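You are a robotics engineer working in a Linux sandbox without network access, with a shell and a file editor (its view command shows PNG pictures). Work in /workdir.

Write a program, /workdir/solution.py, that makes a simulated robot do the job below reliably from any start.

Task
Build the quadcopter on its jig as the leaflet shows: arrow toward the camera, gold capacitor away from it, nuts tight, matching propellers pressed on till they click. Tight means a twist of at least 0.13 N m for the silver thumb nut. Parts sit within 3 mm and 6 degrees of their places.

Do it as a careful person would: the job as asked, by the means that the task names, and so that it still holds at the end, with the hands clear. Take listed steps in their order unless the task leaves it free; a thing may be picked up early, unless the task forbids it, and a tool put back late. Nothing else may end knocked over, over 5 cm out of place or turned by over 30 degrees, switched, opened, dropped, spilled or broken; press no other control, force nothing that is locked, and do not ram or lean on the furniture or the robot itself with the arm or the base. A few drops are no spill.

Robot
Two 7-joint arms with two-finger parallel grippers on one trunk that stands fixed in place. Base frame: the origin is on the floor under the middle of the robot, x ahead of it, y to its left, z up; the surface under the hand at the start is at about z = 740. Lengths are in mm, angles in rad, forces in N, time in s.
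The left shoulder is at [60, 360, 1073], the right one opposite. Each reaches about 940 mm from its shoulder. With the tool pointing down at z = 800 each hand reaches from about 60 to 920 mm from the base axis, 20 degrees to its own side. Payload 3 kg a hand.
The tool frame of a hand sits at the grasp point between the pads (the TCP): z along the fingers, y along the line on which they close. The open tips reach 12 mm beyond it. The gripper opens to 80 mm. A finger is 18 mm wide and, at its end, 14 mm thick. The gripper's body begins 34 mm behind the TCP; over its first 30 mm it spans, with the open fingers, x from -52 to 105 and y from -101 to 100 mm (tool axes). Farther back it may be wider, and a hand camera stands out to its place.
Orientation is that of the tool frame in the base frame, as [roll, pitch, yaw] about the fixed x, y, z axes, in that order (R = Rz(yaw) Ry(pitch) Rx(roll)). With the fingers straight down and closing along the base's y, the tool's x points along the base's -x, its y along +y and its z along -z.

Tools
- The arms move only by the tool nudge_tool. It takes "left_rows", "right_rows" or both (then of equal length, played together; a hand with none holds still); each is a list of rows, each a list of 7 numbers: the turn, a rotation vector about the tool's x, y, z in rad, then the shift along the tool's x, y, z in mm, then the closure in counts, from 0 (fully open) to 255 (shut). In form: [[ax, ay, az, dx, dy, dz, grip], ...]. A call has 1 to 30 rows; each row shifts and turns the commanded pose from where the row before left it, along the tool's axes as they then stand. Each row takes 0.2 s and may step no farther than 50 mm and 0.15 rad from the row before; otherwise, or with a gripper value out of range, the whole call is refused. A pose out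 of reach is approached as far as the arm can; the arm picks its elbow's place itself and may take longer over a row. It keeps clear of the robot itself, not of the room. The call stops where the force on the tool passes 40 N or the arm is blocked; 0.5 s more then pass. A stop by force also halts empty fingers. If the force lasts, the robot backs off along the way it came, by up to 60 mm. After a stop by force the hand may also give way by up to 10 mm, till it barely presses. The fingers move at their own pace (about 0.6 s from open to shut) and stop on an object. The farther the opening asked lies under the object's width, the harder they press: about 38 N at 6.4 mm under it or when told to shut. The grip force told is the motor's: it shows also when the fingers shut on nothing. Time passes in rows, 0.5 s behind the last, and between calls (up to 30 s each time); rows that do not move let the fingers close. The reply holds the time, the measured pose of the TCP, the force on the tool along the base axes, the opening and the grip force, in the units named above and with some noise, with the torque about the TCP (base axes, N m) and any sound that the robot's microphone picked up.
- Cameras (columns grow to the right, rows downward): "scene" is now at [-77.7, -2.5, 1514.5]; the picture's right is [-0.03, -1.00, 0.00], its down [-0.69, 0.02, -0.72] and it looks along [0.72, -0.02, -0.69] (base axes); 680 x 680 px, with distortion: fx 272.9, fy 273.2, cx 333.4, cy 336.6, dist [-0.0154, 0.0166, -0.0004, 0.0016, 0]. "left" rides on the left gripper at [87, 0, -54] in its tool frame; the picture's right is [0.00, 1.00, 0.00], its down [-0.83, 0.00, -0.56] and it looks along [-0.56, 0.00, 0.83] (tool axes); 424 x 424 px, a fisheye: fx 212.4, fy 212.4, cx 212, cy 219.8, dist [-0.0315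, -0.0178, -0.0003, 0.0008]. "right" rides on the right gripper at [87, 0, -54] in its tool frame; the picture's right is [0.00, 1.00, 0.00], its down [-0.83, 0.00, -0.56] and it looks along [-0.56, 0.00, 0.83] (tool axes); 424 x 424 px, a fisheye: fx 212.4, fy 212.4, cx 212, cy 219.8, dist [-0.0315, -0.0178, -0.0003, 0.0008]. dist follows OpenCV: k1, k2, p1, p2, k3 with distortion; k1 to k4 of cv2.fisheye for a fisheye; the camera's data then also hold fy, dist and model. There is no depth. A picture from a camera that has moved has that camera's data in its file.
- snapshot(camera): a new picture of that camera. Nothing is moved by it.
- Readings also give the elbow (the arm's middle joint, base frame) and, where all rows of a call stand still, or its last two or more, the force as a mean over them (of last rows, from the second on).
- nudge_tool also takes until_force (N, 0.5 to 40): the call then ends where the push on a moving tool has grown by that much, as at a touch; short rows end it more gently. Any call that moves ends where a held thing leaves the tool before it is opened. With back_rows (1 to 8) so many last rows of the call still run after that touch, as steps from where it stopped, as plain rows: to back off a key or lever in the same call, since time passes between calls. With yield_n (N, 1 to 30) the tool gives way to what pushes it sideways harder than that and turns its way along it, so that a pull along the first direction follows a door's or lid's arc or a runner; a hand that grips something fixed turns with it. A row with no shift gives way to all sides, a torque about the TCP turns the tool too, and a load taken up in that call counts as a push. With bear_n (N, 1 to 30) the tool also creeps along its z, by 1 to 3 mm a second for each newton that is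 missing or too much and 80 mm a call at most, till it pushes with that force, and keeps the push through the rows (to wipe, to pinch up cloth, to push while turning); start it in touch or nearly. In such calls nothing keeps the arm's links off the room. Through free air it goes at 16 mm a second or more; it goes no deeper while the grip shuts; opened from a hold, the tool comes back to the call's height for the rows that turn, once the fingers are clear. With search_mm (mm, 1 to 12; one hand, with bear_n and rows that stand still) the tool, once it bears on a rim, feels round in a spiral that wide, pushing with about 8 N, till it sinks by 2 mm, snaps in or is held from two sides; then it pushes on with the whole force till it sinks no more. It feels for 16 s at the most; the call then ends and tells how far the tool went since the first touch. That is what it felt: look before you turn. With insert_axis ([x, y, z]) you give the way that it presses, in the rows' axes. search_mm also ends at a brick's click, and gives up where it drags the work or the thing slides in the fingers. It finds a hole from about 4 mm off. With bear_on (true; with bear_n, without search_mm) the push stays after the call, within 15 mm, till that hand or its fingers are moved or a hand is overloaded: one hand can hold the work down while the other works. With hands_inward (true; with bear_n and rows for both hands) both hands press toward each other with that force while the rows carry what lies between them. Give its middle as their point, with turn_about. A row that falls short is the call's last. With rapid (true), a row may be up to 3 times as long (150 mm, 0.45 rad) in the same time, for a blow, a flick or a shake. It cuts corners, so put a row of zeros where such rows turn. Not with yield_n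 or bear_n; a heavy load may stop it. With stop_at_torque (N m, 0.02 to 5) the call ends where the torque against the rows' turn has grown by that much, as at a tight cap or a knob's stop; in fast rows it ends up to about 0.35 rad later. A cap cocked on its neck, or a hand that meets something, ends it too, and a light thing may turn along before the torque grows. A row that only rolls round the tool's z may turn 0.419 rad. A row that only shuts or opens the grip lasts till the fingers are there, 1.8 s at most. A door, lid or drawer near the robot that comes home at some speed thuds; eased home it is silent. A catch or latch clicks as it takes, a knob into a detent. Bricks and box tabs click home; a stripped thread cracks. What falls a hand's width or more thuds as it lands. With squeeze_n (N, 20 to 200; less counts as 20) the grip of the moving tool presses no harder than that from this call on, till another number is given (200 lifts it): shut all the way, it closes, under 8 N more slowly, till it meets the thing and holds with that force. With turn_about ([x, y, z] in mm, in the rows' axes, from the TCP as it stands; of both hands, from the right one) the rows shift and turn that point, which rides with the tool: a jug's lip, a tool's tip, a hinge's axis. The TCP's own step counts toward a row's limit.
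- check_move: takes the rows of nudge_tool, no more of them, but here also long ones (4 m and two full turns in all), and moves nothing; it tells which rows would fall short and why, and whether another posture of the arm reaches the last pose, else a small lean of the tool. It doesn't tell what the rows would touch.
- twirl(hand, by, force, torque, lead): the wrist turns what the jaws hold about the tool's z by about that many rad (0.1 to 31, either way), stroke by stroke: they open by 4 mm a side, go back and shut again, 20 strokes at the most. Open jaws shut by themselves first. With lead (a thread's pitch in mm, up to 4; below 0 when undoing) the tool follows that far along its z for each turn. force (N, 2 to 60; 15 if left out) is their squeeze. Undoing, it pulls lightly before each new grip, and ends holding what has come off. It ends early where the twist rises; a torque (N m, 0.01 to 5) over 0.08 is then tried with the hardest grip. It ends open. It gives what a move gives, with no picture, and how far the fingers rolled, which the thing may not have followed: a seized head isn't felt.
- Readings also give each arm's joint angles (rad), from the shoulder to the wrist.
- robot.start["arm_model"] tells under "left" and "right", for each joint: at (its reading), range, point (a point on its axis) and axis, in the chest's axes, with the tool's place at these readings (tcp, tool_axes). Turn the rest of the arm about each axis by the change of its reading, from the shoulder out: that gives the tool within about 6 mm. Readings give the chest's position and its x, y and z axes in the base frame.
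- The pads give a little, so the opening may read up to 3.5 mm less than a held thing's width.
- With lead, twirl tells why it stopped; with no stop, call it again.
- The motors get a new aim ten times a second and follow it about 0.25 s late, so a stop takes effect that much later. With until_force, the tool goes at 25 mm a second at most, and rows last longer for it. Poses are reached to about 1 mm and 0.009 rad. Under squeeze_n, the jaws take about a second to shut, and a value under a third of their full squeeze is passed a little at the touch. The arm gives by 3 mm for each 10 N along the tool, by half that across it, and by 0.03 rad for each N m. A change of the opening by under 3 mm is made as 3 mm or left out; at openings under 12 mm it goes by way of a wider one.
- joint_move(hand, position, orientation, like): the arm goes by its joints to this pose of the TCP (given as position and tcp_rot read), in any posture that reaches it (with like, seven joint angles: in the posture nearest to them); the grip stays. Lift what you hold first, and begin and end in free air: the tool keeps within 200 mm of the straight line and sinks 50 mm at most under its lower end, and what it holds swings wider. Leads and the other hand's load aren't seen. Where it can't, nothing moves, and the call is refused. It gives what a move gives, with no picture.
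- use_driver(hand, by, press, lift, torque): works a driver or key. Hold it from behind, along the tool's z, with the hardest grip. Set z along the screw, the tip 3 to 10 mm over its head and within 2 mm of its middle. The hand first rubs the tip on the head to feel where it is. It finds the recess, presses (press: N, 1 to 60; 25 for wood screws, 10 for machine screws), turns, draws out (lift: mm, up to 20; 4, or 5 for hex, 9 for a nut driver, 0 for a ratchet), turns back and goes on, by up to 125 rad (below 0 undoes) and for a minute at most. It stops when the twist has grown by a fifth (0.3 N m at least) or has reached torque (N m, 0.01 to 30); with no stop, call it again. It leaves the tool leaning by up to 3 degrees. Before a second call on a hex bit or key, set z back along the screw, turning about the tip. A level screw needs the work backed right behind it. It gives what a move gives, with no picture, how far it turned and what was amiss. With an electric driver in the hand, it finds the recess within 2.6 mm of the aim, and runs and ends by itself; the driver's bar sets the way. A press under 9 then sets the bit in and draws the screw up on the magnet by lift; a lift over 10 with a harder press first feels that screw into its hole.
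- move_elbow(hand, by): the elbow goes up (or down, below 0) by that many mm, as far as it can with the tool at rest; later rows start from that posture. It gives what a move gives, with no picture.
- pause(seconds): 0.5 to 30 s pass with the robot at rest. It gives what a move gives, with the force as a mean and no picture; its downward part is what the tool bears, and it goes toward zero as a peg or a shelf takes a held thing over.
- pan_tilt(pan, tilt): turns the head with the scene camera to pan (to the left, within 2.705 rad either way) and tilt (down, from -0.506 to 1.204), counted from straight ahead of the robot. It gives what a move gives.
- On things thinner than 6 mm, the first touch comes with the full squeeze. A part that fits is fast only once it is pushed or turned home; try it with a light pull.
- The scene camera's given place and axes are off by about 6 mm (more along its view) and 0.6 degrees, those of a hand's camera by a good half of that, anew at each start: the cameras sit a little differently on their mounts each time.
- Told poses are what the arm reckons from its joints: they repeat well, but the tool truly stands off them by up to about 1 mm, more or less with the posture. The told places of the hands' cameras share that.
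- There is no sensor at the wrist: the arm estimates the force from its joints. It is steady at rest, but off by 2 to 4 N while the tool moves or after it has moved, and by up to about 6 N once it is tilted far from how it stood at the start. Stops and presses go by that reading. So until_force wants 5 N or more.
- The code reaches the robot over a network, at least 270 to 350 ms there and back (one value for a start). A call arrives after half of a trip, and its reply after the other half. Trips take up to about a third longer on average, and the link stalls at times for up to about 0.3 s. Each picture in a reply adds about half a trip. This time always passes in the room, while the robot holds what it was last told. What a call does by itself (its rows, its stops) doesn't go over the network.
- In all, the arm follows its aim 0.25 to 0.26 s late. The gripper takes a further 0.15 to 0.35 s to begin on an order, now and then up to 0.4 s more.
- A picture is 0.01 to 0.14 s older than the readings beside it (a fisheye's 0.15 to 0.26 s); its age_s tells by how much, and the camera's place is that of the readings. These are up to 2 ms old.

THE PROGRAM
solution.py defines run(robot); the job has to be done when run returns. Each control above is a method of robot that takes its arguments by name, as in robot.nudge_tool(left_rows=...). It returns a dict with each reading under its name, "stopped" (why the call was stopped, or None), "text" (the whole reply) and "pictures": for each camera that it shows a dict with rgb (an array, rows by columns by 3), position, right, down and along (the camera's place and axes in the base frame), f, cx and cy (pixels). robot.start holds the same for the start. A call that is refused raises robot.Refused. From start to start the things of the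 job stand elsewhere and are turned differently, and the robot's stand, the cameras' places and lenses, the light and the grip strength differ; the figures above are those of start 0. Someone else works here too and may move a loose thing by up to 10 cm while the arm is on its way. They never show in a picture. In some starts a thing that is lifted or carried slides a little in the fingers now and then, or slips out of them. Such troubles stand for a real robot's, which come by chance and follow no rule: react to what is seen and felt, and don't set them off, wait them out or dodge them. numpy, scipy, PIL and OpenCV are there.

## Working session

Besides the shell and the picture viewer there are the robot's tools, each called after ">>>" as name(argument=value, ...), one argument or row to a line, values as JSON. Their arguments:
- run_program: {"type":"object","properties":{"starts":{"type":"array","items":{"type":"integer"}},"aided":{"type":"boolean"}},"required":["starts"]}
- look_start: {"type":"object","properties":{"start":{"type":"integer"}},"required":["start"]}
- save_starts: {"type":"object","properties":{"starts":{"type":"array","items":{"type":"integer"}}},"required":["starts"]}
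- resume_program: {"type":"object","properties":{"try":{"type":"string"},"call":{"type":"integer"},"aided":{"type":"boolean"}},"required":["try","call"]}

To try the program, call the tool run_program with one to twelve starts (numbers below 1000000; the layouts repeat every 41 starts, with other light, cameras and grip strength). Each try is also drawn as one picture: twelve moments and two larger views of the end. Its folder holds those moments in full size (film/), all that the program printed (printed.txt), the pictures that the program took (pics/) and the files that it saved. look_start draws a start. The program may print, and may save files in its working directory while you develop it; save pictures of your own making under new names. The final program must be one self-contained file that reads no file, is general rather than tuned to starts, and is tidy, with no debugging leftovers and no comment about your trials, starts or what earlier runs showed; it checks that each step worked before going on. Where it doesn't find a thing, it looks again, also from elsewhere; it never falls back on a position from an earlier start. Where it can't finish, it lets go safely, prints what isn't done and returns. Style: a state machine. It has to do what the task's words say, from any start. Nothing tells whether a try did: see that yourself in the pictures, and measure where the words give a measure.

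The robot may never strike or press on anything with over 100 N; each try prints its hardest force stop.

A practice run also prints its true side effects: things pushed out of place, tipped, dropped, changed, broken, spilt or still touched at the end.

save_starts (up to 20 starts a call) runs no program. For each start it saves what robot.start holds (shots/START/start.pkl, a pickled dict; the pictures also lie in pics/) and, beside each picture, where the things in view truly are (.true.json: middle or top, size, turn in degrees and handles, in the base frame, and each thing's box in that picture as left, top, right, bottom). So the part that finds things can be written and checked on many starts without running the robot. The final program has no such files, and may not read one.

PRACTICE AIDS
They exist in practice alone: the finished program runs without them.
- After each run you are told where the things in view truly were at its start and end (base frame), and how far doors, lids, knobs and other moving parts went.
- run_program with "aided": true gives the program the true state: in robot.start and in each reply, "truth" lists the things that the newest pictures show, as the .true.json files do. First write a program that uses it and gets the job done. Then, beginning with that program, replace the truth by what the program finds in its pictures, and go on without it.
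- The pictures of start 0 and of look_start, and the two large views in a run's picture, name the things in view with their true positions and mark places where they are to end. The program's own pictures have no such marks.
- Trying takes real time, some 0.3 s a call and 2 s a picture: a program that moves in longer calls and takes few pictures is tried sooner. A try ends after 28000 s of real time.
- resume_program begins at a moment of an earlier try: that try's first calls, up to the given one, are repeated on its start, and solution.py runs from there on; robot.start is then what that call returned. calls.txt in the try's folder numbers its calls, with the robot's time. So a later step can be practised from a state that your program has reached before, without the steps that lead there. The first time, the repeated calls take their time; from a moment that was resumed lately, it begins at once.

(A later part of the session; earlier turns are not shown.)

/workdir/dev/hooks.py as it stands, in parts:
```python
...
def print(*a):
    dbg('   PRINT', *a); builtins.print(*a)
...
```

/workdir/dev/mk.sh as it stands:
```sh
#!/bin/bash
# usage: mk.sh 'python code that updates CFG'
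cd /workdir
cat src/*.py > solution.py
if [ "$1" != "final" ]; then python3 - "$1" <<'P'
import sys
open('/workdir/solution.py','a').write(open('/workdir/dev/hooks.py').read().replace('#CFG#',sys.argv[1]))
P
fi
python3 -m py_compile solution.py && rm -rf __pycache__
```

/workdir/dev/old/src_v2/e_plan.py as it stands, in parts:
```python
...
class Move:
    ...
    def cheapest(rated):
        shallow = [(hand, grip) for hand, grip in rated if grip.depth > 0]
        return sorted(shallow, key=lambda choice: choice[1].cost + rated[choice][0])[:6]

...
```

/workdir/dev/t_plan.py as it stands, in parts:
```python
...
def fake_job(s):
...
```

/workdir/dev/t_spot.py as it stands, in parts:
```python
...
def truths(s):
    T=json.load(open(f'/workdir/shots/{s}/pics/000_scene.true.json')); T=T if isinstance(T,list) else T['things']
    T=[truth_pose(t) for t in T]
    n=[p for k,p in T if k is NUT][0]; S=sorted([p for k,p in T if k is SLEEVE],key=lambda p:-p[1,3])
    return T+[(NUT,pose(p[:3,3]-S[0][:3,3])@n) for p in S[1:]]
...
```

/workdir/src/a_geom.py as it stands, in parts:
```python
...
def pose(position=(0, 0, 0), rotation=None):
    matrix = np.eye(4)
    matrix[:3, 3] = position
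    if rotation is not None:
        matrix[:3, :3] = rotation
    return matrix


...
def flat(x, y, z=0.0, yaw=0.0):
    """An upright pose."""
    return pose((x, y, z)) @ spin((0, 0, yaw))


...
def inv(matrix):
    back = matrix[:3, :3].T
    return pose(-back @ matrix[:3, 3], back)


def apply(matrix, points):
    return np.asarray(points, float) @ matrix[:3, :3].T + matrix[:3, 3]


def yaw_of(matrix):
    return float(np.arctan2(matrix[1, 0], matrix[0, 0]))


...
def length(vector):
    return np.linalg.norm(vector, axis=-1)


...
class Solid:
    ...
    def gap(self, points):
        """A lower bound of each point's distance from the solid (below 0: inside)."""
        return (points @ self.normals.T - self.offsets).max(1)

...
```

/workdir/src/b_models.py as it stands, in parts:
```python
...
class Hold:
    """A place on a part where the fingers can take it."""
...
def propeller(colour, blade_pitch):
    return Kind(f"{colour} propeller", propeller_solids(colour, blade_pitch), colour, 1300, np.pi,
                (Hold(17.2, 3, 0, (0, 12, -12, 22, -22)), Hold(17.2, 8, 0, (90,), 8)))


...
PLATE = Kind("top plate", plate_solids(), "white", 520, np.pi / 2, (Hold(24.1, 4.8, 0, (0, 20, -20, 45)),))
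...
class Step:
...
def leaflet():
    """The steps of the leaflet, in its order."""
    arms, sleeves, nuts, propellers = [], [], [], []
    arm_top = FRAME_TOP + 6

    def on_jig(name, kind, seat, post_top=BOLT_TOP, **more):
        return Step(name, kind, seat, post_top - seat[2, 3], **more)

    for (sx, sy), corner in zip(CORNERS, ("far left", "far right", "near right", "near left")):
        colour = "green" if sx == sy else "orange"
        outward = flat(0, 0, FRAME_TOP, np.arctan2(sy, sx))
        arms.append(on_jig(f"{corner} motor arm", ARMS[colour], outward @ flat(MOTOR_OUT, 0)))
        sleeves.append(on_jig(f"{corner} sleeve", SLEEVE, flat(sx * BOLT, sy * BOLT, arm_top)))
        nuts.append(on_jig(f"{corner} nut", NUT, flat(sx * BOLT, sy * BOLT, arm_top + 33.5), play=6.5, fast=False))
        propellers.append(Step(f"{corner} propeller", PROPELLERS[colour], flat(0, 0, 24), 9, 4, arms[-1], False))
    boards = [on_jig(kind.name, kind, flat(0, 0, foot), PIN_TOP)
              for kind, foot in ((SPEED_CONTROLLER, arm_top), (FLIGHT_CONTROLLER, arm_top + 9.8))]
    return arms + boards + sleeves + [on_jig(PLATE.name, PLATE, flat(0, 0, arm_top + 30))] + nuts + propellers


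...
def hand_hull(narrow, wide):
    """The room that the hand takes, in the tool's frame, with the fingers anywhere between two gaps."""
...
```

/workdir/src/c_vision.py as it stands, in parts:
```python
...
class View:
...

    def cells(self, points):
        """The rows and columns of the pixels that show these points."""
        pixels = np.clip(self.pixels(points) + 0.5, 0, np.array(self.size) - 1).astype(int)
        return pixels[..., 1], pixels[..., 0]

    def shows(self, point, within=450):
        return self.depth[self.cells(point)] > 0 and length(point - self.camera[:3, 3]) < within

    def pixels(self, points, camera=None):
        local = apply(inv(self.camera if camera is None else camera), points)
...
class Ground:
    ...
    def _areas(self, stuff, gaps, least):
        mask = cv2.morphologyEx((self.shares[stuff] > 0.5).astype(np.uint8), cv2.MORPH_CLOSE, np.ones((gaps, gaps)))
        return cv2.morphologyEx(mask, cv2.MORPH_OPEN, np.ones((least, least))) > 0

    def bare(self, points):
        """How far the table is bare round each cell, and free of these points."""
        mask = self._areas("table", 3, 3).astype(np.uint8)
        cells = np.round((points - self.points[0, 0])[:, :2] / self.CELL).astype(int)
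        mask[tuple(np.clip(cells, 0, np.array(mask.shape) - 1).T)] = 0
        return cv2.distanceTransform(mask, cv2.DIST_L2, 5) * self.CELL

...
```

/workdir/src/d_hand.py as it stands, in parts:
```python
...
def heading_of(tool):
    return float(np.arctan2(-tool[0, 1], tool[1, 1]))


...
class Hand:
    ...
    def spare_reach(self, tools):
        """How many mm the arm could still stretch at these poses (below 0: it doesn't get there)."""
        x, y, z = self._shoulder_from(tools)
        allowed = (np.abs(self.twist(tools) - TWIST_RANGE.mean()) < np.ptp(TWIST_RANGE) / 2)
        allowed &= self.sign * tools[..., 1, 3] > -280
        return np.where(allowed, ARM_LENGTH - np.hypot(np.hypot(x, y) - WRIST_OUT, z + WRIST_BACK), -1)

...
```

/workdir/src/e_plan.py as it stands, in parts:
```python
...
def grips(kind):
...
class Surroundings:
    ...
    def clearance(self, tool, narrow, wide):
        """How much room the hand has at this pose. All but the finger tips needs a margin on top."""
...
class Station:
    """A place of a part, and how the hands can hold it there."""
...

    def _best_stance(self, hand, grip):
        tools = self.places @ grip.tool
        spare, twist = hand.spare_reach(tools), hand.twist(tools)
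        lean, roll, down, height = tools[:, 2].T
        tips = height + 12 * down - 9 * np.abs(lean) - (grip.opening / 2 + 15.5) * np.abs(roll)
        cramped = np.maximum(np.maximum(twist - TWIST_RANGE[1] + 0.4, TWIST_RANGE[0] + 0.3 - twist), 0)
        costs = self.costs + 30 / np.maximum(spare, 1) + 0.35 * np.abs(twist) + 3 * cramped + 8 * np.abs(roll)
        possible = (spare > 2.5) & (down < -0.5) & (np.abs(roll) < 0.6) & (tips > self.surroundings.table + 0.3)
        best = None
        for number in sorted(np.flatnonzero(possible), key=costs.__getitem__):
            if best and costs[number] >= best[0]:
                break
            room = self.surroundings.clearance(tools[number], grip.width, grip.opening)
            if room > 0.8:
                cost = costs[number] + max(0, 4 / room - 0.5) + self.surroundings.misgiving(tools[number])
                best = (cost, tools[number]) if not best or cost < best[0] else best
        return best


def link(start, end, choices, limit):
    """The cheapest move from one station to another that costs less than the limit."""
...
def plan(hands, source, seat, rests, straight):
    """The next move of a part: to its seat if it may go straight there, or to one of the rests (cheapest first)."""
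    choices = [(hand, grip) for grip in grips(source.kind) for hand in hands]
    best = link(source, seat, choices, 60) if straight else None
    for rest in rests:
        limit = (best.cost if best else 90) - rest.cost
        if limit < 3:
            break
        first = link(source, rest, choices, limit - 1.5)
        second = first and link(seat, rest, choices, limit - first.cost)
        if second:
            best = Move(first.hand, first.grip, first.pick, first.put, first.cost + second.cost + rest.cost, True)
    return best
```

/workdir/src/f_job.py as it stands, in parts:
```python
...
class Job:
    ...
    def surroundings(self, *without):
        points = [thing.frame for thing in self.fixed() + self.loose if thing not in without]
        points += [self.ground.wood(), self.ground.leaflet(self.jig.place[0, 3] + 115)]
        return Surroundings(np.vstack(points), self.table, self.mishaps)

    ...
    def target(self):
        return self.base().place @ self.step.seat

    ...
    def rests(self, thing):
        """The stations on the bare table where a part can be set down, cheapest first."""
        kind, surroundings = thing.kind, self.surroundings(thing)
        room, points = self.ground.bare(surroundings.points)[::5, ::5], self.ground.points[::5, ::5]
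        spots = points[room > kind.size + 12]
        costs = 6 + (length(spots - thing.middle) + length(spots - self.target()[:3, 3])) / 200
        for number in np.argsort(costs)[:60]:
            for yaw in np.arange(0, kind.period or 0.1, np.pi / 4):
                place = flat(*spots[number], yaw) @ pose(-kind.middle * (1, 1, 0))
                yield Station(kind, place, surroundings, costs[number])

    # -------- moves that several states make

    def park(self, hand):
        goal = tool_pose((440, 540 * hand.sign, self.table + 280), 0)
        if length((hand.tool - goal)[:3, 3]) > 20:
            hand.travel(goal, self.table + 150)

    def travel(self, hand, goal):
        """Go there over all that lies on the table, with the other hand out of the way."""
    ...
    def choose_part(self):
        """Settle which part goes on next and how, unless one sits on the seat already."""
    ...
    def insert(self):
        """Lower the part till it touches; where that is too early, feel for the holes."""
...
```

View /tmp/m.png

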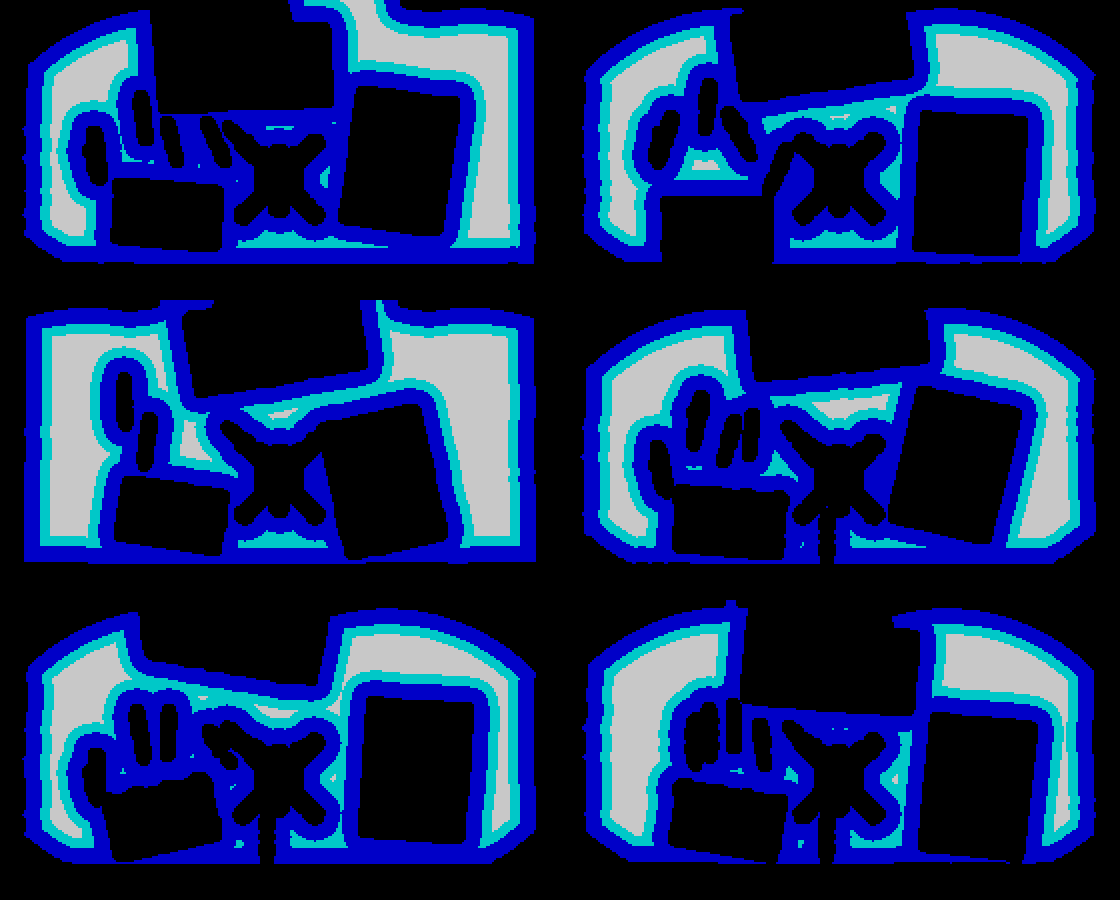

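```bash
cd /workdir && export OMP_NUM_THREADS=1 && python3 - <<'E'
import re
p='src/c_vision.py'; s=open(p).read()
s=s.replace('''    def bare(self, points):
        """How far the table is bare round each cell, and free of these points."""
        mask = self._areas("table", 3, 3).astype(np.uint8)
        cells = np.round((points - self.points[0, 0])[:, :2] / self.CELL).astype(int)
        mask[tuple(np.clip(cells, 0, np.array(mask.shape) - 1).T)] = 0
''','''    def cells(self, points):
        cells = np.round((points - self.points[0, 0])[:, :2] / self.CELL).astype(int)
        return tuple(np.clip(cells, 0, np.array(self.range.shape) - 1).T)

    def bare(self, points):
        """How far the table is bare round each cell, and free of these points."""
        mask = self._areas("table", 3, 3).astype(np.uint8)
        mask[self.cells(points)] = 0
''')
open(p,'w').write(s)
p='src/f_job.py'; s=open(p).read()
old=s[s.index('        room, points = self.ground.bare'):s.index('    # -------- moves that several')]
new='''        room = self.ground.bare(surroundings.points)
        spots = self.ground.points[::4, ::4][room[::4, ::4] > 25]
        costs = (4 + 100 / room[self.ground.cells(spots)]
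                 + (length(spots - thing.middle) + length(spots - self.target()[:3, 3])) / 200)
        for number, yaw in itertools.product(np.argsort(costs), np.arange(0, kind.period or 0.1, np.pi / 4)):
            place = flat(*spots[number], yaw) @ pose(-kind.middle * (1, 1, 0))
            if room[self.ground.cells(apply(place, kind.frame))].min() > 14:
                yield Station(kind, place, surroundings, costs[number])

'''
s=s.replace(old,new)
open(p,'w').write(s)
E
cd dev; (python3 t_plan.py 0 20 > /tmp/p1.txt 2>&1 &) ; timeout 570 python3 t_plan.py 20 40 > /tmp/p2.txt 2>&1; cat /tmp/p1.txt /tmp/p2.txt
```

```text
0 l-12:9 r-12:11 l-0:2 l-0:3 r-4:5 r-26:10 r-12:7 r-4:6 r-0:4 r-0:4 r-4:3 r-12:4 r-4:2 r-0:1 r-0:1 l-16:8 l-12:30>r-16:9 l-0:3 l-16:7 7s/2
1 l-12:9 r-12:10 l-0:2 l-0:3 r-0:4 r-21:9 r-12:7 r-4:6 r-0:4 r-0:4 r-8:3 l-4:4 r-4:2 r-0:1 r-0:1 l-21:11 l-0:18>r-16:8 l-12:7 l-12:5 9s/4
2 l-12:9 r-12:11 l-0:2 l-0:3 r-0:4 r-4:4 r-12:7 r-4:6 r-0:4 r-0:4 r-0:2 r-12:4 r-4:2 r-0:1 r-0:1 l-16:9 l-0:17>r-16:8 l-4:4 l-26:10 13s/8
3 l-12:9 r-12:10 l-0:2 l-0:3 r-0:4 r-4:4 r-12:7 r-4:6 r-0:4 r-0:4 r-0:2 l-4:3 r-4:2 r-0:1 r-0:1 l-16:9 l-31:28>r-16:8 l40:17 l-4:3 7s/1
4 l-12:9 r-12:10 l-0:2 l-0:3 r-0:5 r-26:10 r-12:7 r-4:6 r-0:4 r-0:4 r-4:3 r-12:4 r-4:3 r-0:1 r-0:1 l-16:9 l-4:19>r-16:8 l-0:2 l-16:7 13s/8
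near left propeller: there is no way to take the part where it lies
5 l-12:9 l-0:18>r-12:9 l-0:2 l-0:3 r-0:4 r-21:8 r-12:7 r-4:6 r-0:4 r-0:4 r-8:3 r-12:4 r-4:3 r-0:1 r-0:1 l16:10 l-16:23>r-16:8 l-0:3  NONE 28s/13
6 l-12:9 l-0:18>r-12:9 l-0:2 l-0:3 r-0:4 r-16:6 r-12:7 r-4:6 r-0:4 r-0:4 r-0:2 r-12:4 r-4:2 r-0:1 r-0:1 l-12:14 l-8:20>r-16:8 l-0:2 l-8:4 29s/14
7 l-12:9 l-0:18>r-12:9 l-0:2 l-0:3 r-0:4 r-12:6 r-12:7 r-4:6 r-0:4 r-0:4 r-0:2 r-12:4 r-4:2 r-0:1 r-0:1 l-16:8 l-4:22>r-16:8 l-0:3 l-0:2 38s/20
8 l-12:9 r-12:10 l-0:2 l-0:3 r-0:4 r-4:4 r-12:7 r-4:6 r-0:4 r-0:4 r-0:2 r-12:4 r-4:2 r-0:1 r-0:1 l-16:8 l-12:21>r-16:8 l-4:7 l-8:4 14s/9
9 l-12:9 l-0:18>r-12:9 l-0:2 l-0:3 r-0:4 r-4:4 r-12:7 r-4:6 r-0:4 r-0:4 r-0:2 r-12:4 r-4:2 r-0:1 r-0:1 l-21:9 l-16:23>r-16:8 l-0:3 l-0:2 14s/6
10 l-12:9 r-12:11 l-0:2 l-0:3 r-0:4 r-12:5 r-12:7 r-4:6 r-0:4 r-0:4 r-8:3 r-12:4 r-4:2 r-0:1 r-0:1 l-16:15 l-0:19>r-16:8 l-8:6 l-0:2 19s/12
11 l-12:9 r-12:10 l-0:2 l-0:3 r-0:4 r-16:8 r-12:7 r-4:6 r-0:4 r-0:4 r-0:2 l-8:4 r-4:2 r-0:1 r-0:1 l-16:9 l-4:23>r-16:8 l-0:2 l-0:2 12s/7
near left propeller: there is no way to take the part where it lies
12 l-12:9 l-0:18>r-12:9 l-0:2 l-0:3 r-0:4 r-8:5 r-12:7 r-4:6 r-0:4 r-0:4 r-4:3 r-12:4 r-4:2 r-0:1 r-0:1 l-16:9 l-16:22>r-16:8 l-0:3  NONE 36s/18
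13 l-12:9 l-0:18>r-12:9 l-0:2 l-0:3 r-0:4 r-16:7 r-12:7 r-4:6 r-0:4 r-0:4 r-0:2 l-8:4 r-4:3 r-0:1 r-0:1 l-12:15 l-26:25>r-16:8 l-16:7 l-21:8 21s/9
14 l-12:9 l-0:18>r-12:9 l-0:2 l-0:3 r-0:4 r-4:4 r-12:7 r-4:6 r-0:4 r-0:4 r-0:2 l-4:4 r-4:2 r-0:1 r-0:1 l-12:13 l-8:20>r-16:8 l-16:7 l-0:3 16s/6
near left propeller: there is no way to take the part where it lies
15 l-12:9 r-12:9 l-0:2 l-0:3 r-0:4 r-4:4 r-12:7 r-4:6 r-0:4 r-0:4 r-0:2 l-4:4 r-4:2 r-0:1 r-0:1 l-16:8 l-0:18>r-16:8 l-0:2  NONE 11s/5
16 l-12:9 l-0:18>r-12:9 l-0:2 l-0:3 r-0:4 r-4:4 r-12:7 r-4:6 r-0:4 r-0:4 r-0:2 r-12:4 r-4:2 r-0:1 r-0:1 l-16:8 l40:32>r-16:8 l-0:3 l-0:2 14s/6
17 l-12:9 l-0:18>r-12:9 l-0:2 l-0:3 r-0:4 r-12:6 r-12:7 r-4:6 r-0:4 r-0:4 r-4:3 r-12:4 r-4:2 r-0:1 r-0:1 l-16:8 l-0:18>r-16:8 l-0:3 l-21:8 20s/9
18 l-12:9 r-12:11 l-0:2 l-0:3 r-0:4 r-21:8 r-12:7 r-4:6 r-0:4 r-0:4 r-8:3 r-12:4 r-4:3 r-0:1 r-0:1 l-21:11 l-21:23>r-16:8 l-16:7 l-0:2 8s/3
19 l-12:9 l-0:18>r-12:9 l-0:2 l-0:3 r-0:4 r-16:7 r-12:7 r-4:6 r-0:4 r-0:4 r-0:2 r-12:4 r-4:2 r-0:1 r-0:1 l-16:14 l-12:21>r-16:8 l-0:2 l-0:2 23s/9
20 l-12:9 l-0:18>r-12:9 l-0:2 l-0:3 r-0:4 r-16:6 r-12:7 r-4:6 r-0:4 r-0:4 r-0:2 r-12:4 r-4:2 r-0:1 r-0:1 l-16:9 l-26:34>r-16:8 l-0:4 l-8:5 18s/11
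21 l-12:9 r-12:12 l-0:2 l-0:3 r-0:4 r-16:7 r-12:7 r-4:6 r-0:4 r-0:4 r-8:3 r-12:4 r-4:2 r-0:1 r-0:1 l-31:33>l-16:8 l-26:25>r-16:8 l-4:5 l-21:9 11s/4
22 l-12:9 r-12:10 l-0:2 l-0:3 r-0:5 r-26:10 r-12:7 r-4:6 r-0:4 r-0:4 r-0:2 r-12:4 r-4:2 r-0:1 r-0:1 l-16:8 l-4:20>r-16:8 l-21:9 l-21:8 9s/4
23 l-12:9 r-12:11 l-0:2 l-0:3 r-0:4 r-8:5 r-12:7 r-4:6 r-0:4 r-0:4 r-0:2 r-12:4 r-4:2 r-0:1 r-0:1 l-16:8 l-0:18>r-16:8 l-0:3 l-12:5 18s/13
24 l-12:9 l-0:18>r-12:9 l-0:2 l-0:3 r-0:4 r-21:9 r-12:7 r-4:6 r-0:4 r-0:4 r-8:4 r-12:4 r-4:2 r-0:1 r-0:1 l-31:31>l-16:8 l-0:18>r-16:8 l-0:3 l-0:2 29s/12
25 l-12:9 r-12:10 l-0:2 l-0:3 r-0:4 r-4:4 r-12:7 r-4:6 r-0:4 r-0:4 r-0:2 l-8:4 r-4:2 r-0:1 r-0:1 l-16:9 l-0:18>r-16:8 l-4:4 l-12:5 12s/7
26 l-12:9 l-0:18>r-12:9 l-0:2 l-0:3 r-0:4 r-12:5 r-12:7 r-4:6 r-0:4 r-0:4 r-0:2 l-8:4 r-4:2 r-0:1 r-0:1 l16:10 l-0:18>r-16:8 l-0:3 l-8:4 20s/8
27 l-12:9 l-0:18>r-12:9 l-0:2 l-0:3 r-0:4 r-16:7 r-12:7 r-4:6 r-0:4 r-0:4 r-4:2 l-8:4 r-4:2 r-0:1 r-0:1 l-16:8 l-8:20>r-16:8 l-0:2 l-4:4 17s/6
28 l-12:9 r-12:10 l-0:2 l-0:3 r-0:4 r-21:8 r-12:7 r-4:6 r-0:4 r-0:4 r-4:3 l-4:4 r-4:2 r-0:1 r-0:1 l-16:8 l-4:20>r-16:8 l-0:3 l-4:3 12s/7
29 l-12:9 r-12:10 l-0:2 l-0:3 r-0:4 r-21:8 r-12:7 r-4:6 r-0:4 r-0:4 r-4:3 r-12:4 r-4:2 r-0:1 r-0:1 l-16:8 l-0:18>r-16:8 l-0:3 l-0:2 12s/7
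30 l-12:9 l-0:18>r-12:9 l-0:2 l-0:3 r-0:4 r-16:7 r-12:7 r-4:6 r-0:4 r-0:4 r-0:2 r-12:4 r-4:2 r-0:1 r-0:1 l-31:29>l-16:8 l-8:20>r-16:8 l-26:13 l-8:5 46s/23
31 l-12:9 l-0:18>r-12:9 l-0:2 l-0:3 r-0:4 r-4:4 r-12:7 r-4:6 r-0:4 r-0:4 r-0:2 r-12:4 r-4:2 r-0:1 r-0:1 l-12:14 l36:32>r-16:8 l-21:9 l-12:5 22s/14
near right propeller: there is no way to take the part where it lies
32 l-12:9 r-12:10 l-0:2 l-0:3 r-0:4 r-4:4 r-12:7 r-4:6 r-0:4 r-0:4 r-0:2 r-12:4 r-4:2 r-0:1 r-0:1 l-16:9 l-21:23>r-16:8  NONE l-21:8 15s/9
33 l-12:9 r-12:10 l-0:2 l-0:3 r-0:4 r-16:7 r-12:7 r-4:6 r-0:4 r-0:4 r-0:2 l-8:4 r-4:2 r-0:1 r-0:1 l-21:10 l-8:21>r-16:8 l-4:4 l-16:7 8s/3
34 l-12:9 l-0:18>r-12:9 l-0:2 l-0:3 r-0:4 r-21:8 r-12:7 r-4:6 r-0:4 r-0:4 r-12:4 r-12:4 r-4:2 r-0:1 r-0:1 l-16:9 l-0:18>r-16:8 l36:18 l-0:2 25s/10
near left propeller: there is no way to take the part where it lies
35 l-12:9 l-0:18>r-12:9 l-0:2 l-0:3 r-0:5 r-26:10 r-12:7 r-4:6 r-0:4 r-0:4 r-4:3 r-12:4 r-4:2 r-0:1 r-0:1 l-21:9 l-4:19>r-16:8 l-12:6  NONE 24s/11
36 l-12:9 r-12:10 l-0:2 l-0:3 r-0:4 r-12:6 r-12:7 r-4:6 r-0:4 r-0:4 r-0:2 r-12:4 r-4:2 r-0:1 r-0:1 l-21:12 l-0:18>r-16:8 l-8:5 l-12:5 12s/7
37 l-12:9 r-12:10 l-0:2 l-0:3 r-4:5 r-31:24>r-0:3 r-12:7 r-4:6 r-0:4 r-0:4 r-12:4 l-8:4 r-4:3 r-0:1 r-0:1 l-16:8 l-8:20>r-16:8 l-0:2 l-8:4 19s/8
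38 l-12:9 l-0:18>r-12:9 l-0:2 l-0:3 r-0:4 r-8:5 r-12:7 r-4:6 r-0:4 r-0:4 r-0:2 r-12:4 r-4:2 r-0:1 r-0:1 l-16:9 l-26:25>r-16:8 l-4:4 l-8:4 21s/11
39 l-12:9 r-12:11 l-0:2 l-0:3 r-0:4 r-16:7 r-12:7 r-4:6 r-0:4 r-0:4 r-0:2 r-12:4 r-4:2 r-0:1 r-0:1 l-12:14 l-0:18>r-16:8 l-0:2 l-0:2 15s/10
```

```bash
cd /workdir && export OMP_NUM_THREADS=1 && python3 - <<'E'
p='src/e_plan.py'; s=open(p).read()
s=s.replace('''    def _best_stance(self, hand, grip):''','''    def cheapest(self, choices):
        """The least that any of these hands and grips costs here."""
        least = np.inf
        for hand, grip in choices:
            stance = grip.cost < least and self.stance(hand, grip)
            least = min(least, grip.cost + stance[0]) if stance else least
        return least

    def _best_stance(self, hand, grip):''')
s=s.replace('''    for rest in rests:
        limit = (best.cost if best else 90) - rest.cost
        if limit < 3:
            break
        first = link(source, rest, choices, limit - 1.5)
''','''    taking, fitting = source.cheapest(choices), seat.cheapest(choices)
    for rest in rests:
        limit = (best.cost if best else 90) - rest.cost
        if limit < taking + fitting + 3:
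            break
        first = link(source, rest, choices, limit - fitting)
''')
open(p,'w').write(s)
E
cd dev; cat > /tmp/a.py <<'E'
import sys; sys.path.insert(0,'/workdir/dev')
from t_plan import *
for s in (5,12,15,32,35):
  job=fake_job(s); t0=time.time()
  for stp in job.steps:
    job.step=stp
    if 'propeller' in stp.name:
        if job.choose_part().__name__!='measure_part': break
        th=job.thing
    else: th=min([t for t in job.loose if t.kind is stp.kind],key=lambda t:length((t.place-job.target())[:2,3]))
    job.loose.remove(th); th.place=job.target(); stp.part=th
  th=job.thing; S=job.surroundings(th); src=Station(th.kind,th.place,S); h=job.hands[0]
  print(s,th.place[:3,3],np.degrees(yaw_of(th.place)).round(),f'{time.time()-t0:.0f}s',[t.place[:2,3].round() for t in job.loose])
  out=[]
  for g in grips(th.kind):
    T=src.places@g.tool; sp=h.spare_reach(T)
    if sp.max()>0:
        tool=T[sp.argmax()]; loc=apply(inv(tool),src.surroundings.points); gaps=np.array([so.gap(loc) for so in hand_hull(g.width,g.opening)]); i,j=np.unravel_index(gaps.argmin(),gaps.shape)
        out.append((src.surroundings.clearance(tool,g.width,g.opening).round(1),round(np.degrees(np.arcsin(g.tool[2,0]))),round(np.degrees(heading_of(g.tool))),sp.max().round(),i,src.surroundings.points[j].round()))
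  for o in sorted(out,key=lambda o:-o[0])[:3]: print('   ',*o)
E
python3 /tmp/a.py; grep -n "leaflet" ../dev/old/src_v2/f_job.py | head
```

```text
near left propeller: there is no way to take the part where it lies
5 [910. 161. 740.] 16.0 4s []
    -15.3 -31 -12 5.0 0 [879. 121. 795.]
    -15.3 31 -12 5.0 0 [879. 121. 795.]
    -15.3 -31 -12 5.0 0 [879. 121. 795.]
near left propeller: there is no way to take the part where it lies
12 [882. 166. 740.] -8.0 4s []
    -1.3 -36 -22 39.0 0 [832.  94. 797.]
    -1.3 -36 -22 39.0 0 [832.  94. 797.]
    -4.0 -31 -22 33.0 0 [832.  94. 800.]
near left propeller: there is no way to take the part where it lies
15 [917. 167. 740.] 12.0 2s []
    -14.7 -31 -12 1.0 0 [882. 126. 794.]
    -14.7 31 -12 1.0 0 [882. 126. 794.]
    -14.7 -31 -12 1.0 0 [882. 126. 794.]
near right propeller: there is no way to take the part where it lies
32 [878. 133. 740.] -14.0 3s [array([908., 321.])]
    -7.4 -36 -22 34.0 0 [808.  70. 795.]
    -7.4 -36 -22 34.0 0 [808.  70. 795.]
    -8.2 -40 -22 38.0 0 [808.  70. 795.]
near left propeller: there is no way to take the part where it lies
35 [874. 160. 740.] 0.0 2s []
    -4.8 50 -22 54.0 0 [816.  78. 794.]
    -4.8 50 -22 54.0 0 [816.  78. 794.]
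    -5.4 45 -22 54.0 0 [819.  79. 795.]
22:        self.steps = leaflet()
47:                         + [self.ground.wood(), self.ground.leaflet(self.jig.place[0, 3] + 115)])
```

```bash
cd /workdir && export OMP_NUM_THREADS=1 && python3 - <<'E'
p='src/b_models.py'; s=open(p).read()
s=s.replace('''    return arms + boards + sleeves + [on_jig(PLATE.name, PLATE, flat(0, 0, arm_top + 30))] + nuts + propellers
''','''    plate = on_jig(PLATE.name, PLATE, flat(0, 0, arm_top + 30))
    # The far left propeller goes on last, as it would be in the way of a hand that reaches behind the jig.
    return arms + boards + sleeves + [plate] + nuts + propellers[1:] + propellers[:1]
''')
open(p,'w').write(s)
E
cd dev; (python3 t_plan.py 0 20 > /tmp/p1.txt 2>&1 &) ; timeout 570 python3 t_plan.py 20 40 > /tmp/p2.txt 2>&1; sleep 5; cat /tmp/p1.txt /tmp/p2.txt | awk '{printf "%s ",$1; for(i=17;i<=NF;i++) printf "%s ",$i; print ""}'
```

```text
0 l-12:30>r-16:9 l-4:4 l-16:7 l-16:8 8s/1 
1 l-0:19>r-16:8 l-4:5 l-12:5 l-16:9 8s/1 
2 l-0:18>r-16:9 l-12:6 l-26:10 l-16:9 8s/2 
3 l-21:26>r-16:9 l-8:5 l-4:3 l36:33>l-16:8 8s/1 
4 l-4:19>r-16:8 l-8:5 l-16:7 l-16:8 8s/1 
5 l-31:33>r-16:9 l-0:2 l-16:7 l-16:8 8s/1 
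6 l-8:21>r-16:9 l-8:11 l-8:4 l-16:8 11s/2 
7 l-4:23>r-21:10 l-0:3 l-0:2 l-16:8 15s/5 
8 l-12:22>r-16:8 l-4:5 l-8:8 l-16:8 9s/2 
9 l-12:22>r-16:8 l-16:8 l-0:2 l-16:9 9s/2 
10 l-4:20>r-16:9 l-16:14 l-0:2 l-16:9 10s/3 
11 l-4:23>r-16:8 l-16:7 l-0:2 l-16:8 7s/1 
12 l-26:28>r-21:10 l-4:4 l-16:6 l-16:8 10s/2 
13 l-26:26>r-16:8 l-0:4 l-21:8 l-21:9 9s/1 
14 l-8:20>r-16:8 l8:6 l-0:3 l-21:10 9s/1 
15 l40:33>r-16:8 l-0:3 l-0:2 l-16:8 8s/1 
16 l40:32>r-16:8 l-8:6 l-0:2 l-16:8 8s/1 
17 l-0:18>r-16:8 l-4:4 l-21:8 l-16:8 9s/1 
18 l-21:24>r-16:8 l-12:6 l-0:2 l-21:9 7s/1 
19 l-12:23>r-21:10 l-0:5 l-0:2 l-16:8 9s/1 
20 l-26:35>r-21:10 l-4:4 l-8:5 l-16:8 9s/2 
21 l-26:27>r-16:8 l-31:18 l-21:9 l-16:8 7s/1 
22 l-4:21>r16:9 l-0:3 l-21:8 l-21:10 8s/1 
23 l-0:19>r16:9 l-0:3 l-12:5 l-16:8 10s/4 
24 l-0:19>r-21:10 l-31:17 l-0:2 l-16:9 9s/1 
25 l-0:19>r-16:9 l-8:5 l-12:5 l-16:9 8s/1 
26 l-0:19>r-16:9 l4:4 l-8:4 l-16:8 9s/1 
27 l-8:21>r-16:9 l-12:7 l-4:4 l-16:8 9s/2 
28 l-4:20>r-16:8 l-8:5 l-4:3 l-16:8 8s/1 
29 l-0:18>r-16:8 l-8:7 l-0:2 l-16:8 8s/1 
30 l-4:20>r-16:9 l-31:14 l-8:5 l-26:26>l-16:8 18s/7 
31 l-21:25>r16:9 l-4:6 l-12:5 l-21:10 10s/2 
far 
32 l-21:25>r-16:9 l-12:6 l-21:8 NONE 9s/2 
33 l-8:22>r-16:9 l-16:8 l-16:7 l-16:8 7s/1 
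34 l-0:18>r-16:8 l4:5 l-0:2 l36:33>l-16:9 10s/1 
35 l-16:29>r-21:10 l-16:7 l-4:3 l-16:9 8s/1 
36 l-0:18>r-16:8 l-16:8 l-12:5 l-16:9 8s/1 
37 l-8:21>r-16:8 l-4:4 l-8:4 l-16:8 8s/1 
38 l-26:27>r-16:9 l-8:6 l-8:4 l-16:9 10s/2 
39 l-0:19>r-16:9 l-8:12 l-0:2 l-16:8 10s/3 
```

```bash
cd /workdir/dev && export OMP_NUM_THREADS=1 && sed -i 's/for s in (5,12,15,32,35)/for s in (32,3,34)/' /tmp/a.py && python3 /tmp/a.py; python3 - <<'E'
import sys; sys.path.insert(0,'/workdir/dev')
from t_spot import *
for s in (32,3,34,30): print(s,[(k.name[:1],p[:2,3].round().tolist(),round(np.degrees(yaw_of(p)))) for k,p in truths(s) if 'prop' in k.name])
E
```

```text
far left propeller: there is no way to take the part where it lies
32 [878. 133. 740.] -14.0 3s []
    -1.3 -31 -22 27.0 0 [837.  90. 794.]
    -1.3 -36 -22 34.0 0 [837.  90. 794.]
    -1.3 -31 -22 27.0 0 [837.  90. 794.]
3 [838.25  88.25 786.  ] 45.0 1s []
    6.7 -8 90 5.0 5 [840.  90. 794.]
    6.7 -12 90 17.0 5 [840.  90. 794.]
    6.7 -16 90 27.0 5 [840.  90. 794.]
34 [838.25  88.25 786.  ] 45.0 2s []
    6.7 -8 90 5.0 5 [840.  90. 794.]
    6.7 -12 90 16.0 5 [840.  90. 794.]
    6.7 -16 90 27.0 5 [840.  90. 794.]
32 [('o', [908.0, 321.0], 1), ('g', [869.0, 418.0], -1), ('o', [892.0, 265.0], 2), ('g', [878.0, 133.0], -14)]
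3 [('o', [845.0, 330.0], -7), ('g', [941.0, 386.0], 1), ('o', [868.0, 169.0], -8), ('g', [859.0, 257.0], -14)]
34 [('o', [826.0, 336.0], -2), ('g', [936.0, 402.0], -23), ('o', [826.0, 290.0], -1), ('g', [759.0, 134.0], -23)]
30 [('o', [870.0, 356.0], 1), ('g', [914.0, 425.0], -32), ('o', [851.0, 278.0], 18), ('g', [917.0, 202.0], 15)]
```

```bash
cd /workdir && export OMP_NUM_THREADS=1 && python3 - <<'E'
p='src/b_models.py'; s=open(p).read()
s=s.replace('''(Hold(17.2, 3, 0, (0, 12, -12, 22, -22)), Hold(17.2, 8, 0, (90,), 8)))''','''(Hold(17.2, 3, 0, (0, 12, -12, 22, -22)), Hold(17.2, 6, 0, (0, 22, -22, 30, -30), 5),
                 Hold(17.2, 9.5, 0, (90, 50, 130), 14)))''')
open(p,'w').write(s)
E
cd dev; python3 t_plan.py 30 35 | awk '{printf "%s ",$1; for(i=17;i<=NF;i++) printf "%s ",$i; print ""}'; cd ..; dev/mk.sh "CFG.update(stop='job.step and \"far right\" in job.step.name')"
```

```text
30 l-4:20>r-16:9 l-31:14 l-8:5 l-26:26>l-16:8 19s/8 
31 l-21:25>r16:9 l-4:6 l-12:5 l-21:10 12s/3 
32 l-21:25>r-16:9 l-26:17 l-21:8 l-16:9 9s/2 
33 l-8:22>r-16:9 l-16:8 l-16:7 l-16:8 8s/1 
34 l-0:18>r-16:8 l4:5 l-0:2 l36:33>l-16:9 10s/1 
```

>>> run_program(
  starts=[3],
  aided=true,
)

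```text
start 3: the program ran to its end; ended at 192 s after 80 calls; force stops 0; side effects: none; picture: runs/016_start3/film.png
truly, at the start (base frame, mm): orange motor arm middle [676.0, 357.0, 778.0], turned -9.0 degrees; green motor arm middle [666.0, 298.0, 778.0], turned -9.0 degrees; orange motor arm middle [648.0, 179.0, 778.0], turned -9.0 degrees; green motor arm middle [657.0, 239.0, 778.0], turned -9.0 degrees; speed controller middle [745.0, -180.0, 763.0], turned -77.0 degrees; flight controller middle [829.0, -160.0, 763.0], turned -77.0 degrees; top plate middle [818.0, -291.0, 765.0], turned -77.0 degrees; red sleeve middle [660.0, -184.0, 763.0], turned -77.0 degrees; red sleeve middle [673.0, -243.0, 763.0], turned -77.0 degrees; red sleeve middle [687.0, -301.0, 763.0], turned -77.0 degrees; red sleeve middle [701.0, -360.0, 763.0], turned -77.0 degrees; small orange propeller middle [845.0, 330.0, 750.0], turned -7.0 degrees; small green propeller middle [941.0, 386.0, 750.0], turned 1.0 degrees; small orange propeller middle [868.0, 169.0, 750.0], turned -8.0 degrees; small green propeller middle [859.0, 257.0, 750.0], turned -14.0 degrees; silver thumb nut middle [597.0, -199.0, 755.0], turned -167.0 degrees
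truly, at the end (base frame, mm): orange motor arm middle [676.0, 357.0, 778.0], turned -9.0 degrees; green motor arm middle [666.0, 298.0, 778.0], turned -9.0 degrees; orange motor arm middle [648.0, 179.0, 778.0], turned -9.0 degrees; green motor arm middle [804.0, 54.0, 779.0], turned 45.0 degrees; speed controller middle [745.0, -180.0, 763.0], turned -77.0 degrees; flight controller middle [829.0, -160.0, 763.0], turned -77.0 degrees; top plate middle [818.0, -291.0, 765.0], turned -77.0 degrees; red sleeve middle [660.0, -184.0, 763.0], turned -77.0 degrees; red sleeve middle [673.0, -243.0, 763.0], turned -77.0 degrees; red sleeve middle [687.0, -301.0, 763.0], turned -77.0 degrees; red sleeve middle [701.0, -360.0, 763.0], turned -77.0 degrees; small orange propeller middle [845.0, 330.0, 750.0], turned -7.0 degrees; small green propeller middle [941.0, 386.0, 750.0], turned 1.0 degrees; small orange propeller middle [868.0, 169.0, 750.0], turned -8.0 degrees; small green propeller middle [859.0, 257.0, 750.0], turned -14.0 degrees; silver thumb nut middle [597.0, -199.0, 755.0], turned -167.0 degrees
```

```bash
cd /workdir && grep -v "refine" runs/016_start3/log.txt | cut -c1-230; grep refine runs/016_start3/log.txt | cut -c1-200 | (head -3; tail -5)
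```

```text
[0] find_jig  (0s cpu 0)
[3] calibrate  (5s cpu 1)
   mount [-1.89 -3.33  3.53 -0.27 -0.03  0.42]
   mount [ 1.53 -0.06  2.6  -0.35 -0.22 -0.32]
   jig [750.6   -1.07 740.31   0.     0.    -0.06]
[36] survey  (58s cpu 5)
    green motor arm [705.95 230.83 760.99  -8.62] tilt 0
    green motor arm [714.97 290.18 760.93  -8.57] tilt 0
    orange motor arm [696.95 171.52 760.91  -8.6 ] tilt 0
    orange motor arm [724.23 349.32 760.74  -8.64] tilt 0
    green propeller [859.41 256.46 738.43 165.65] tilt 0
    green propeller [940.81 384.8  738.57   1.16] tilt 0
    orange propeller [867.49 167.92 738.82  -8.19] tilt 0
    orange propeller [844.39 329.49 738.88  -7.52] tilt 0
    top plate [ 818.95 -292.54  757.22 -166.66] tilt 0
    speed controller [ 743.12 -181.74  757.18   13.09] tilt 0
    flight controller [ 829.72 -161.67  757.67   13.48] tilt 0
    red sleeve [ 660.29 -185.27  748.04   89.54] tilt 0
    red sleeve [ 674.84 -243.76  747.21  113.31] tilt 0
    red sleeve [ 688.23 -302.27  747.51   76.19] tilt 0
    red sleeve [ 701.86 -360.68  747.25   75.42] tilt 0
    thumb nut [ 597.43 -199.84  747.05  -63.6 ] tilt 0
    thumb nut [ 611.07 -258.4   747.18   28.87] tilt 0
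    thumb nut [ 624.73 -316.76  747.11   44.03] tilt 0
    thumb nut [ 638.1  -375.17  746.95  163.05] tilt 0
[63] next_step  (122s cpu 35)
[63] take_stock far left motor arm (122s cpu 35)
[63] choose_part far left motor arm (122s cpu 35)
   plan left grip [ 43.66   0.   -14.41   0.   -12.     0.  ] open 13 cost 9.2  twist 3 spare 220
[63] measure_part far left motor arm (123s cpu 36)
[67] grasp far left motor arm (141s cpu 36)
   #69 t166.7 nudge_tool {'until_force': 7.0} -> p[662.3, 237.0, 789.0] F[-0.6, 1.0, 1.0] M[-0.11, 0.03, 0.06] g27.8 {}
   #70 t168.7 nudge_tool {'until_force': 7.0} -> p[662.4, 237.5, 775.8] F[-1.7, 0.0, 1.4] M[0.11, -0.07, 0.22] g27.8 {}
   held [-0.03  0.17  0.43 -0.03 -0.08  0.27] gap 13.9
[72] carry far left motor arm (147s cpu 36)
[73] align far left motor arm (151s cpu 36)
   part vs seat [ 0.3  -0.24 55.05  0.08 -0.05  0.26] held [-0.25 -0.08  0.03 -0.17 -0.22  0.07]
[75] insert far left motor arm (154s cpu 37)
   #76 t185.2 nudge_tool {'until_force': 7.0} -> p[807.3, 56.9, 784.9] F[-1.5, -0.3, 2.0] M[-0.05, -0.01, 0.02] g13.9 {}
   #77 t187.6 nudge_tool {'until_force': 7.0} -> p[807.2, 56.8, 776.5] F[0.5, 0.6, 4.9] M[-0.22, 0.11, 0.07] g13.9 {}
   part vs seat [ 0.36  0.24 -0.14  0.08  0.07  0.26] held [-0.25 -0.08  0.03 -0.17 -0.22  0.07]
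[77] let_go far left motor arm (162s cpu 37)
[79] inspect far left motor arm (164s cpu 37)
[80] choose_part far left motor arm (165s cpu 37)
[80] next_step far left motor arm (165s cpu 37)
[80] take_stock far right motor arm (165s cpu 37)
   refine ['jig'] [3] d [ 11.77  -4.2  -11.85  -0.     0.     2.67] at [748.75   0.66 744.62   0.34] tilt 0 agreed 0.91
   refine ['jig'] [5] d [ 0.17 -0.28 -1.33 -0.37  0.3  -0.15] at [748.06   0.72 743.72   0.15] tilt 0 agreed 0.91
   refine ['jig'] [7] d [ 5.37 -0.57 -1.34 -0.24  0.27  1.23] at [749.33   0.88 744.26   0.32] tilt 0 agreed 0.84
```

```bash
cd /workdir && dev/mk.sh ""
```

```text
(no output)
```

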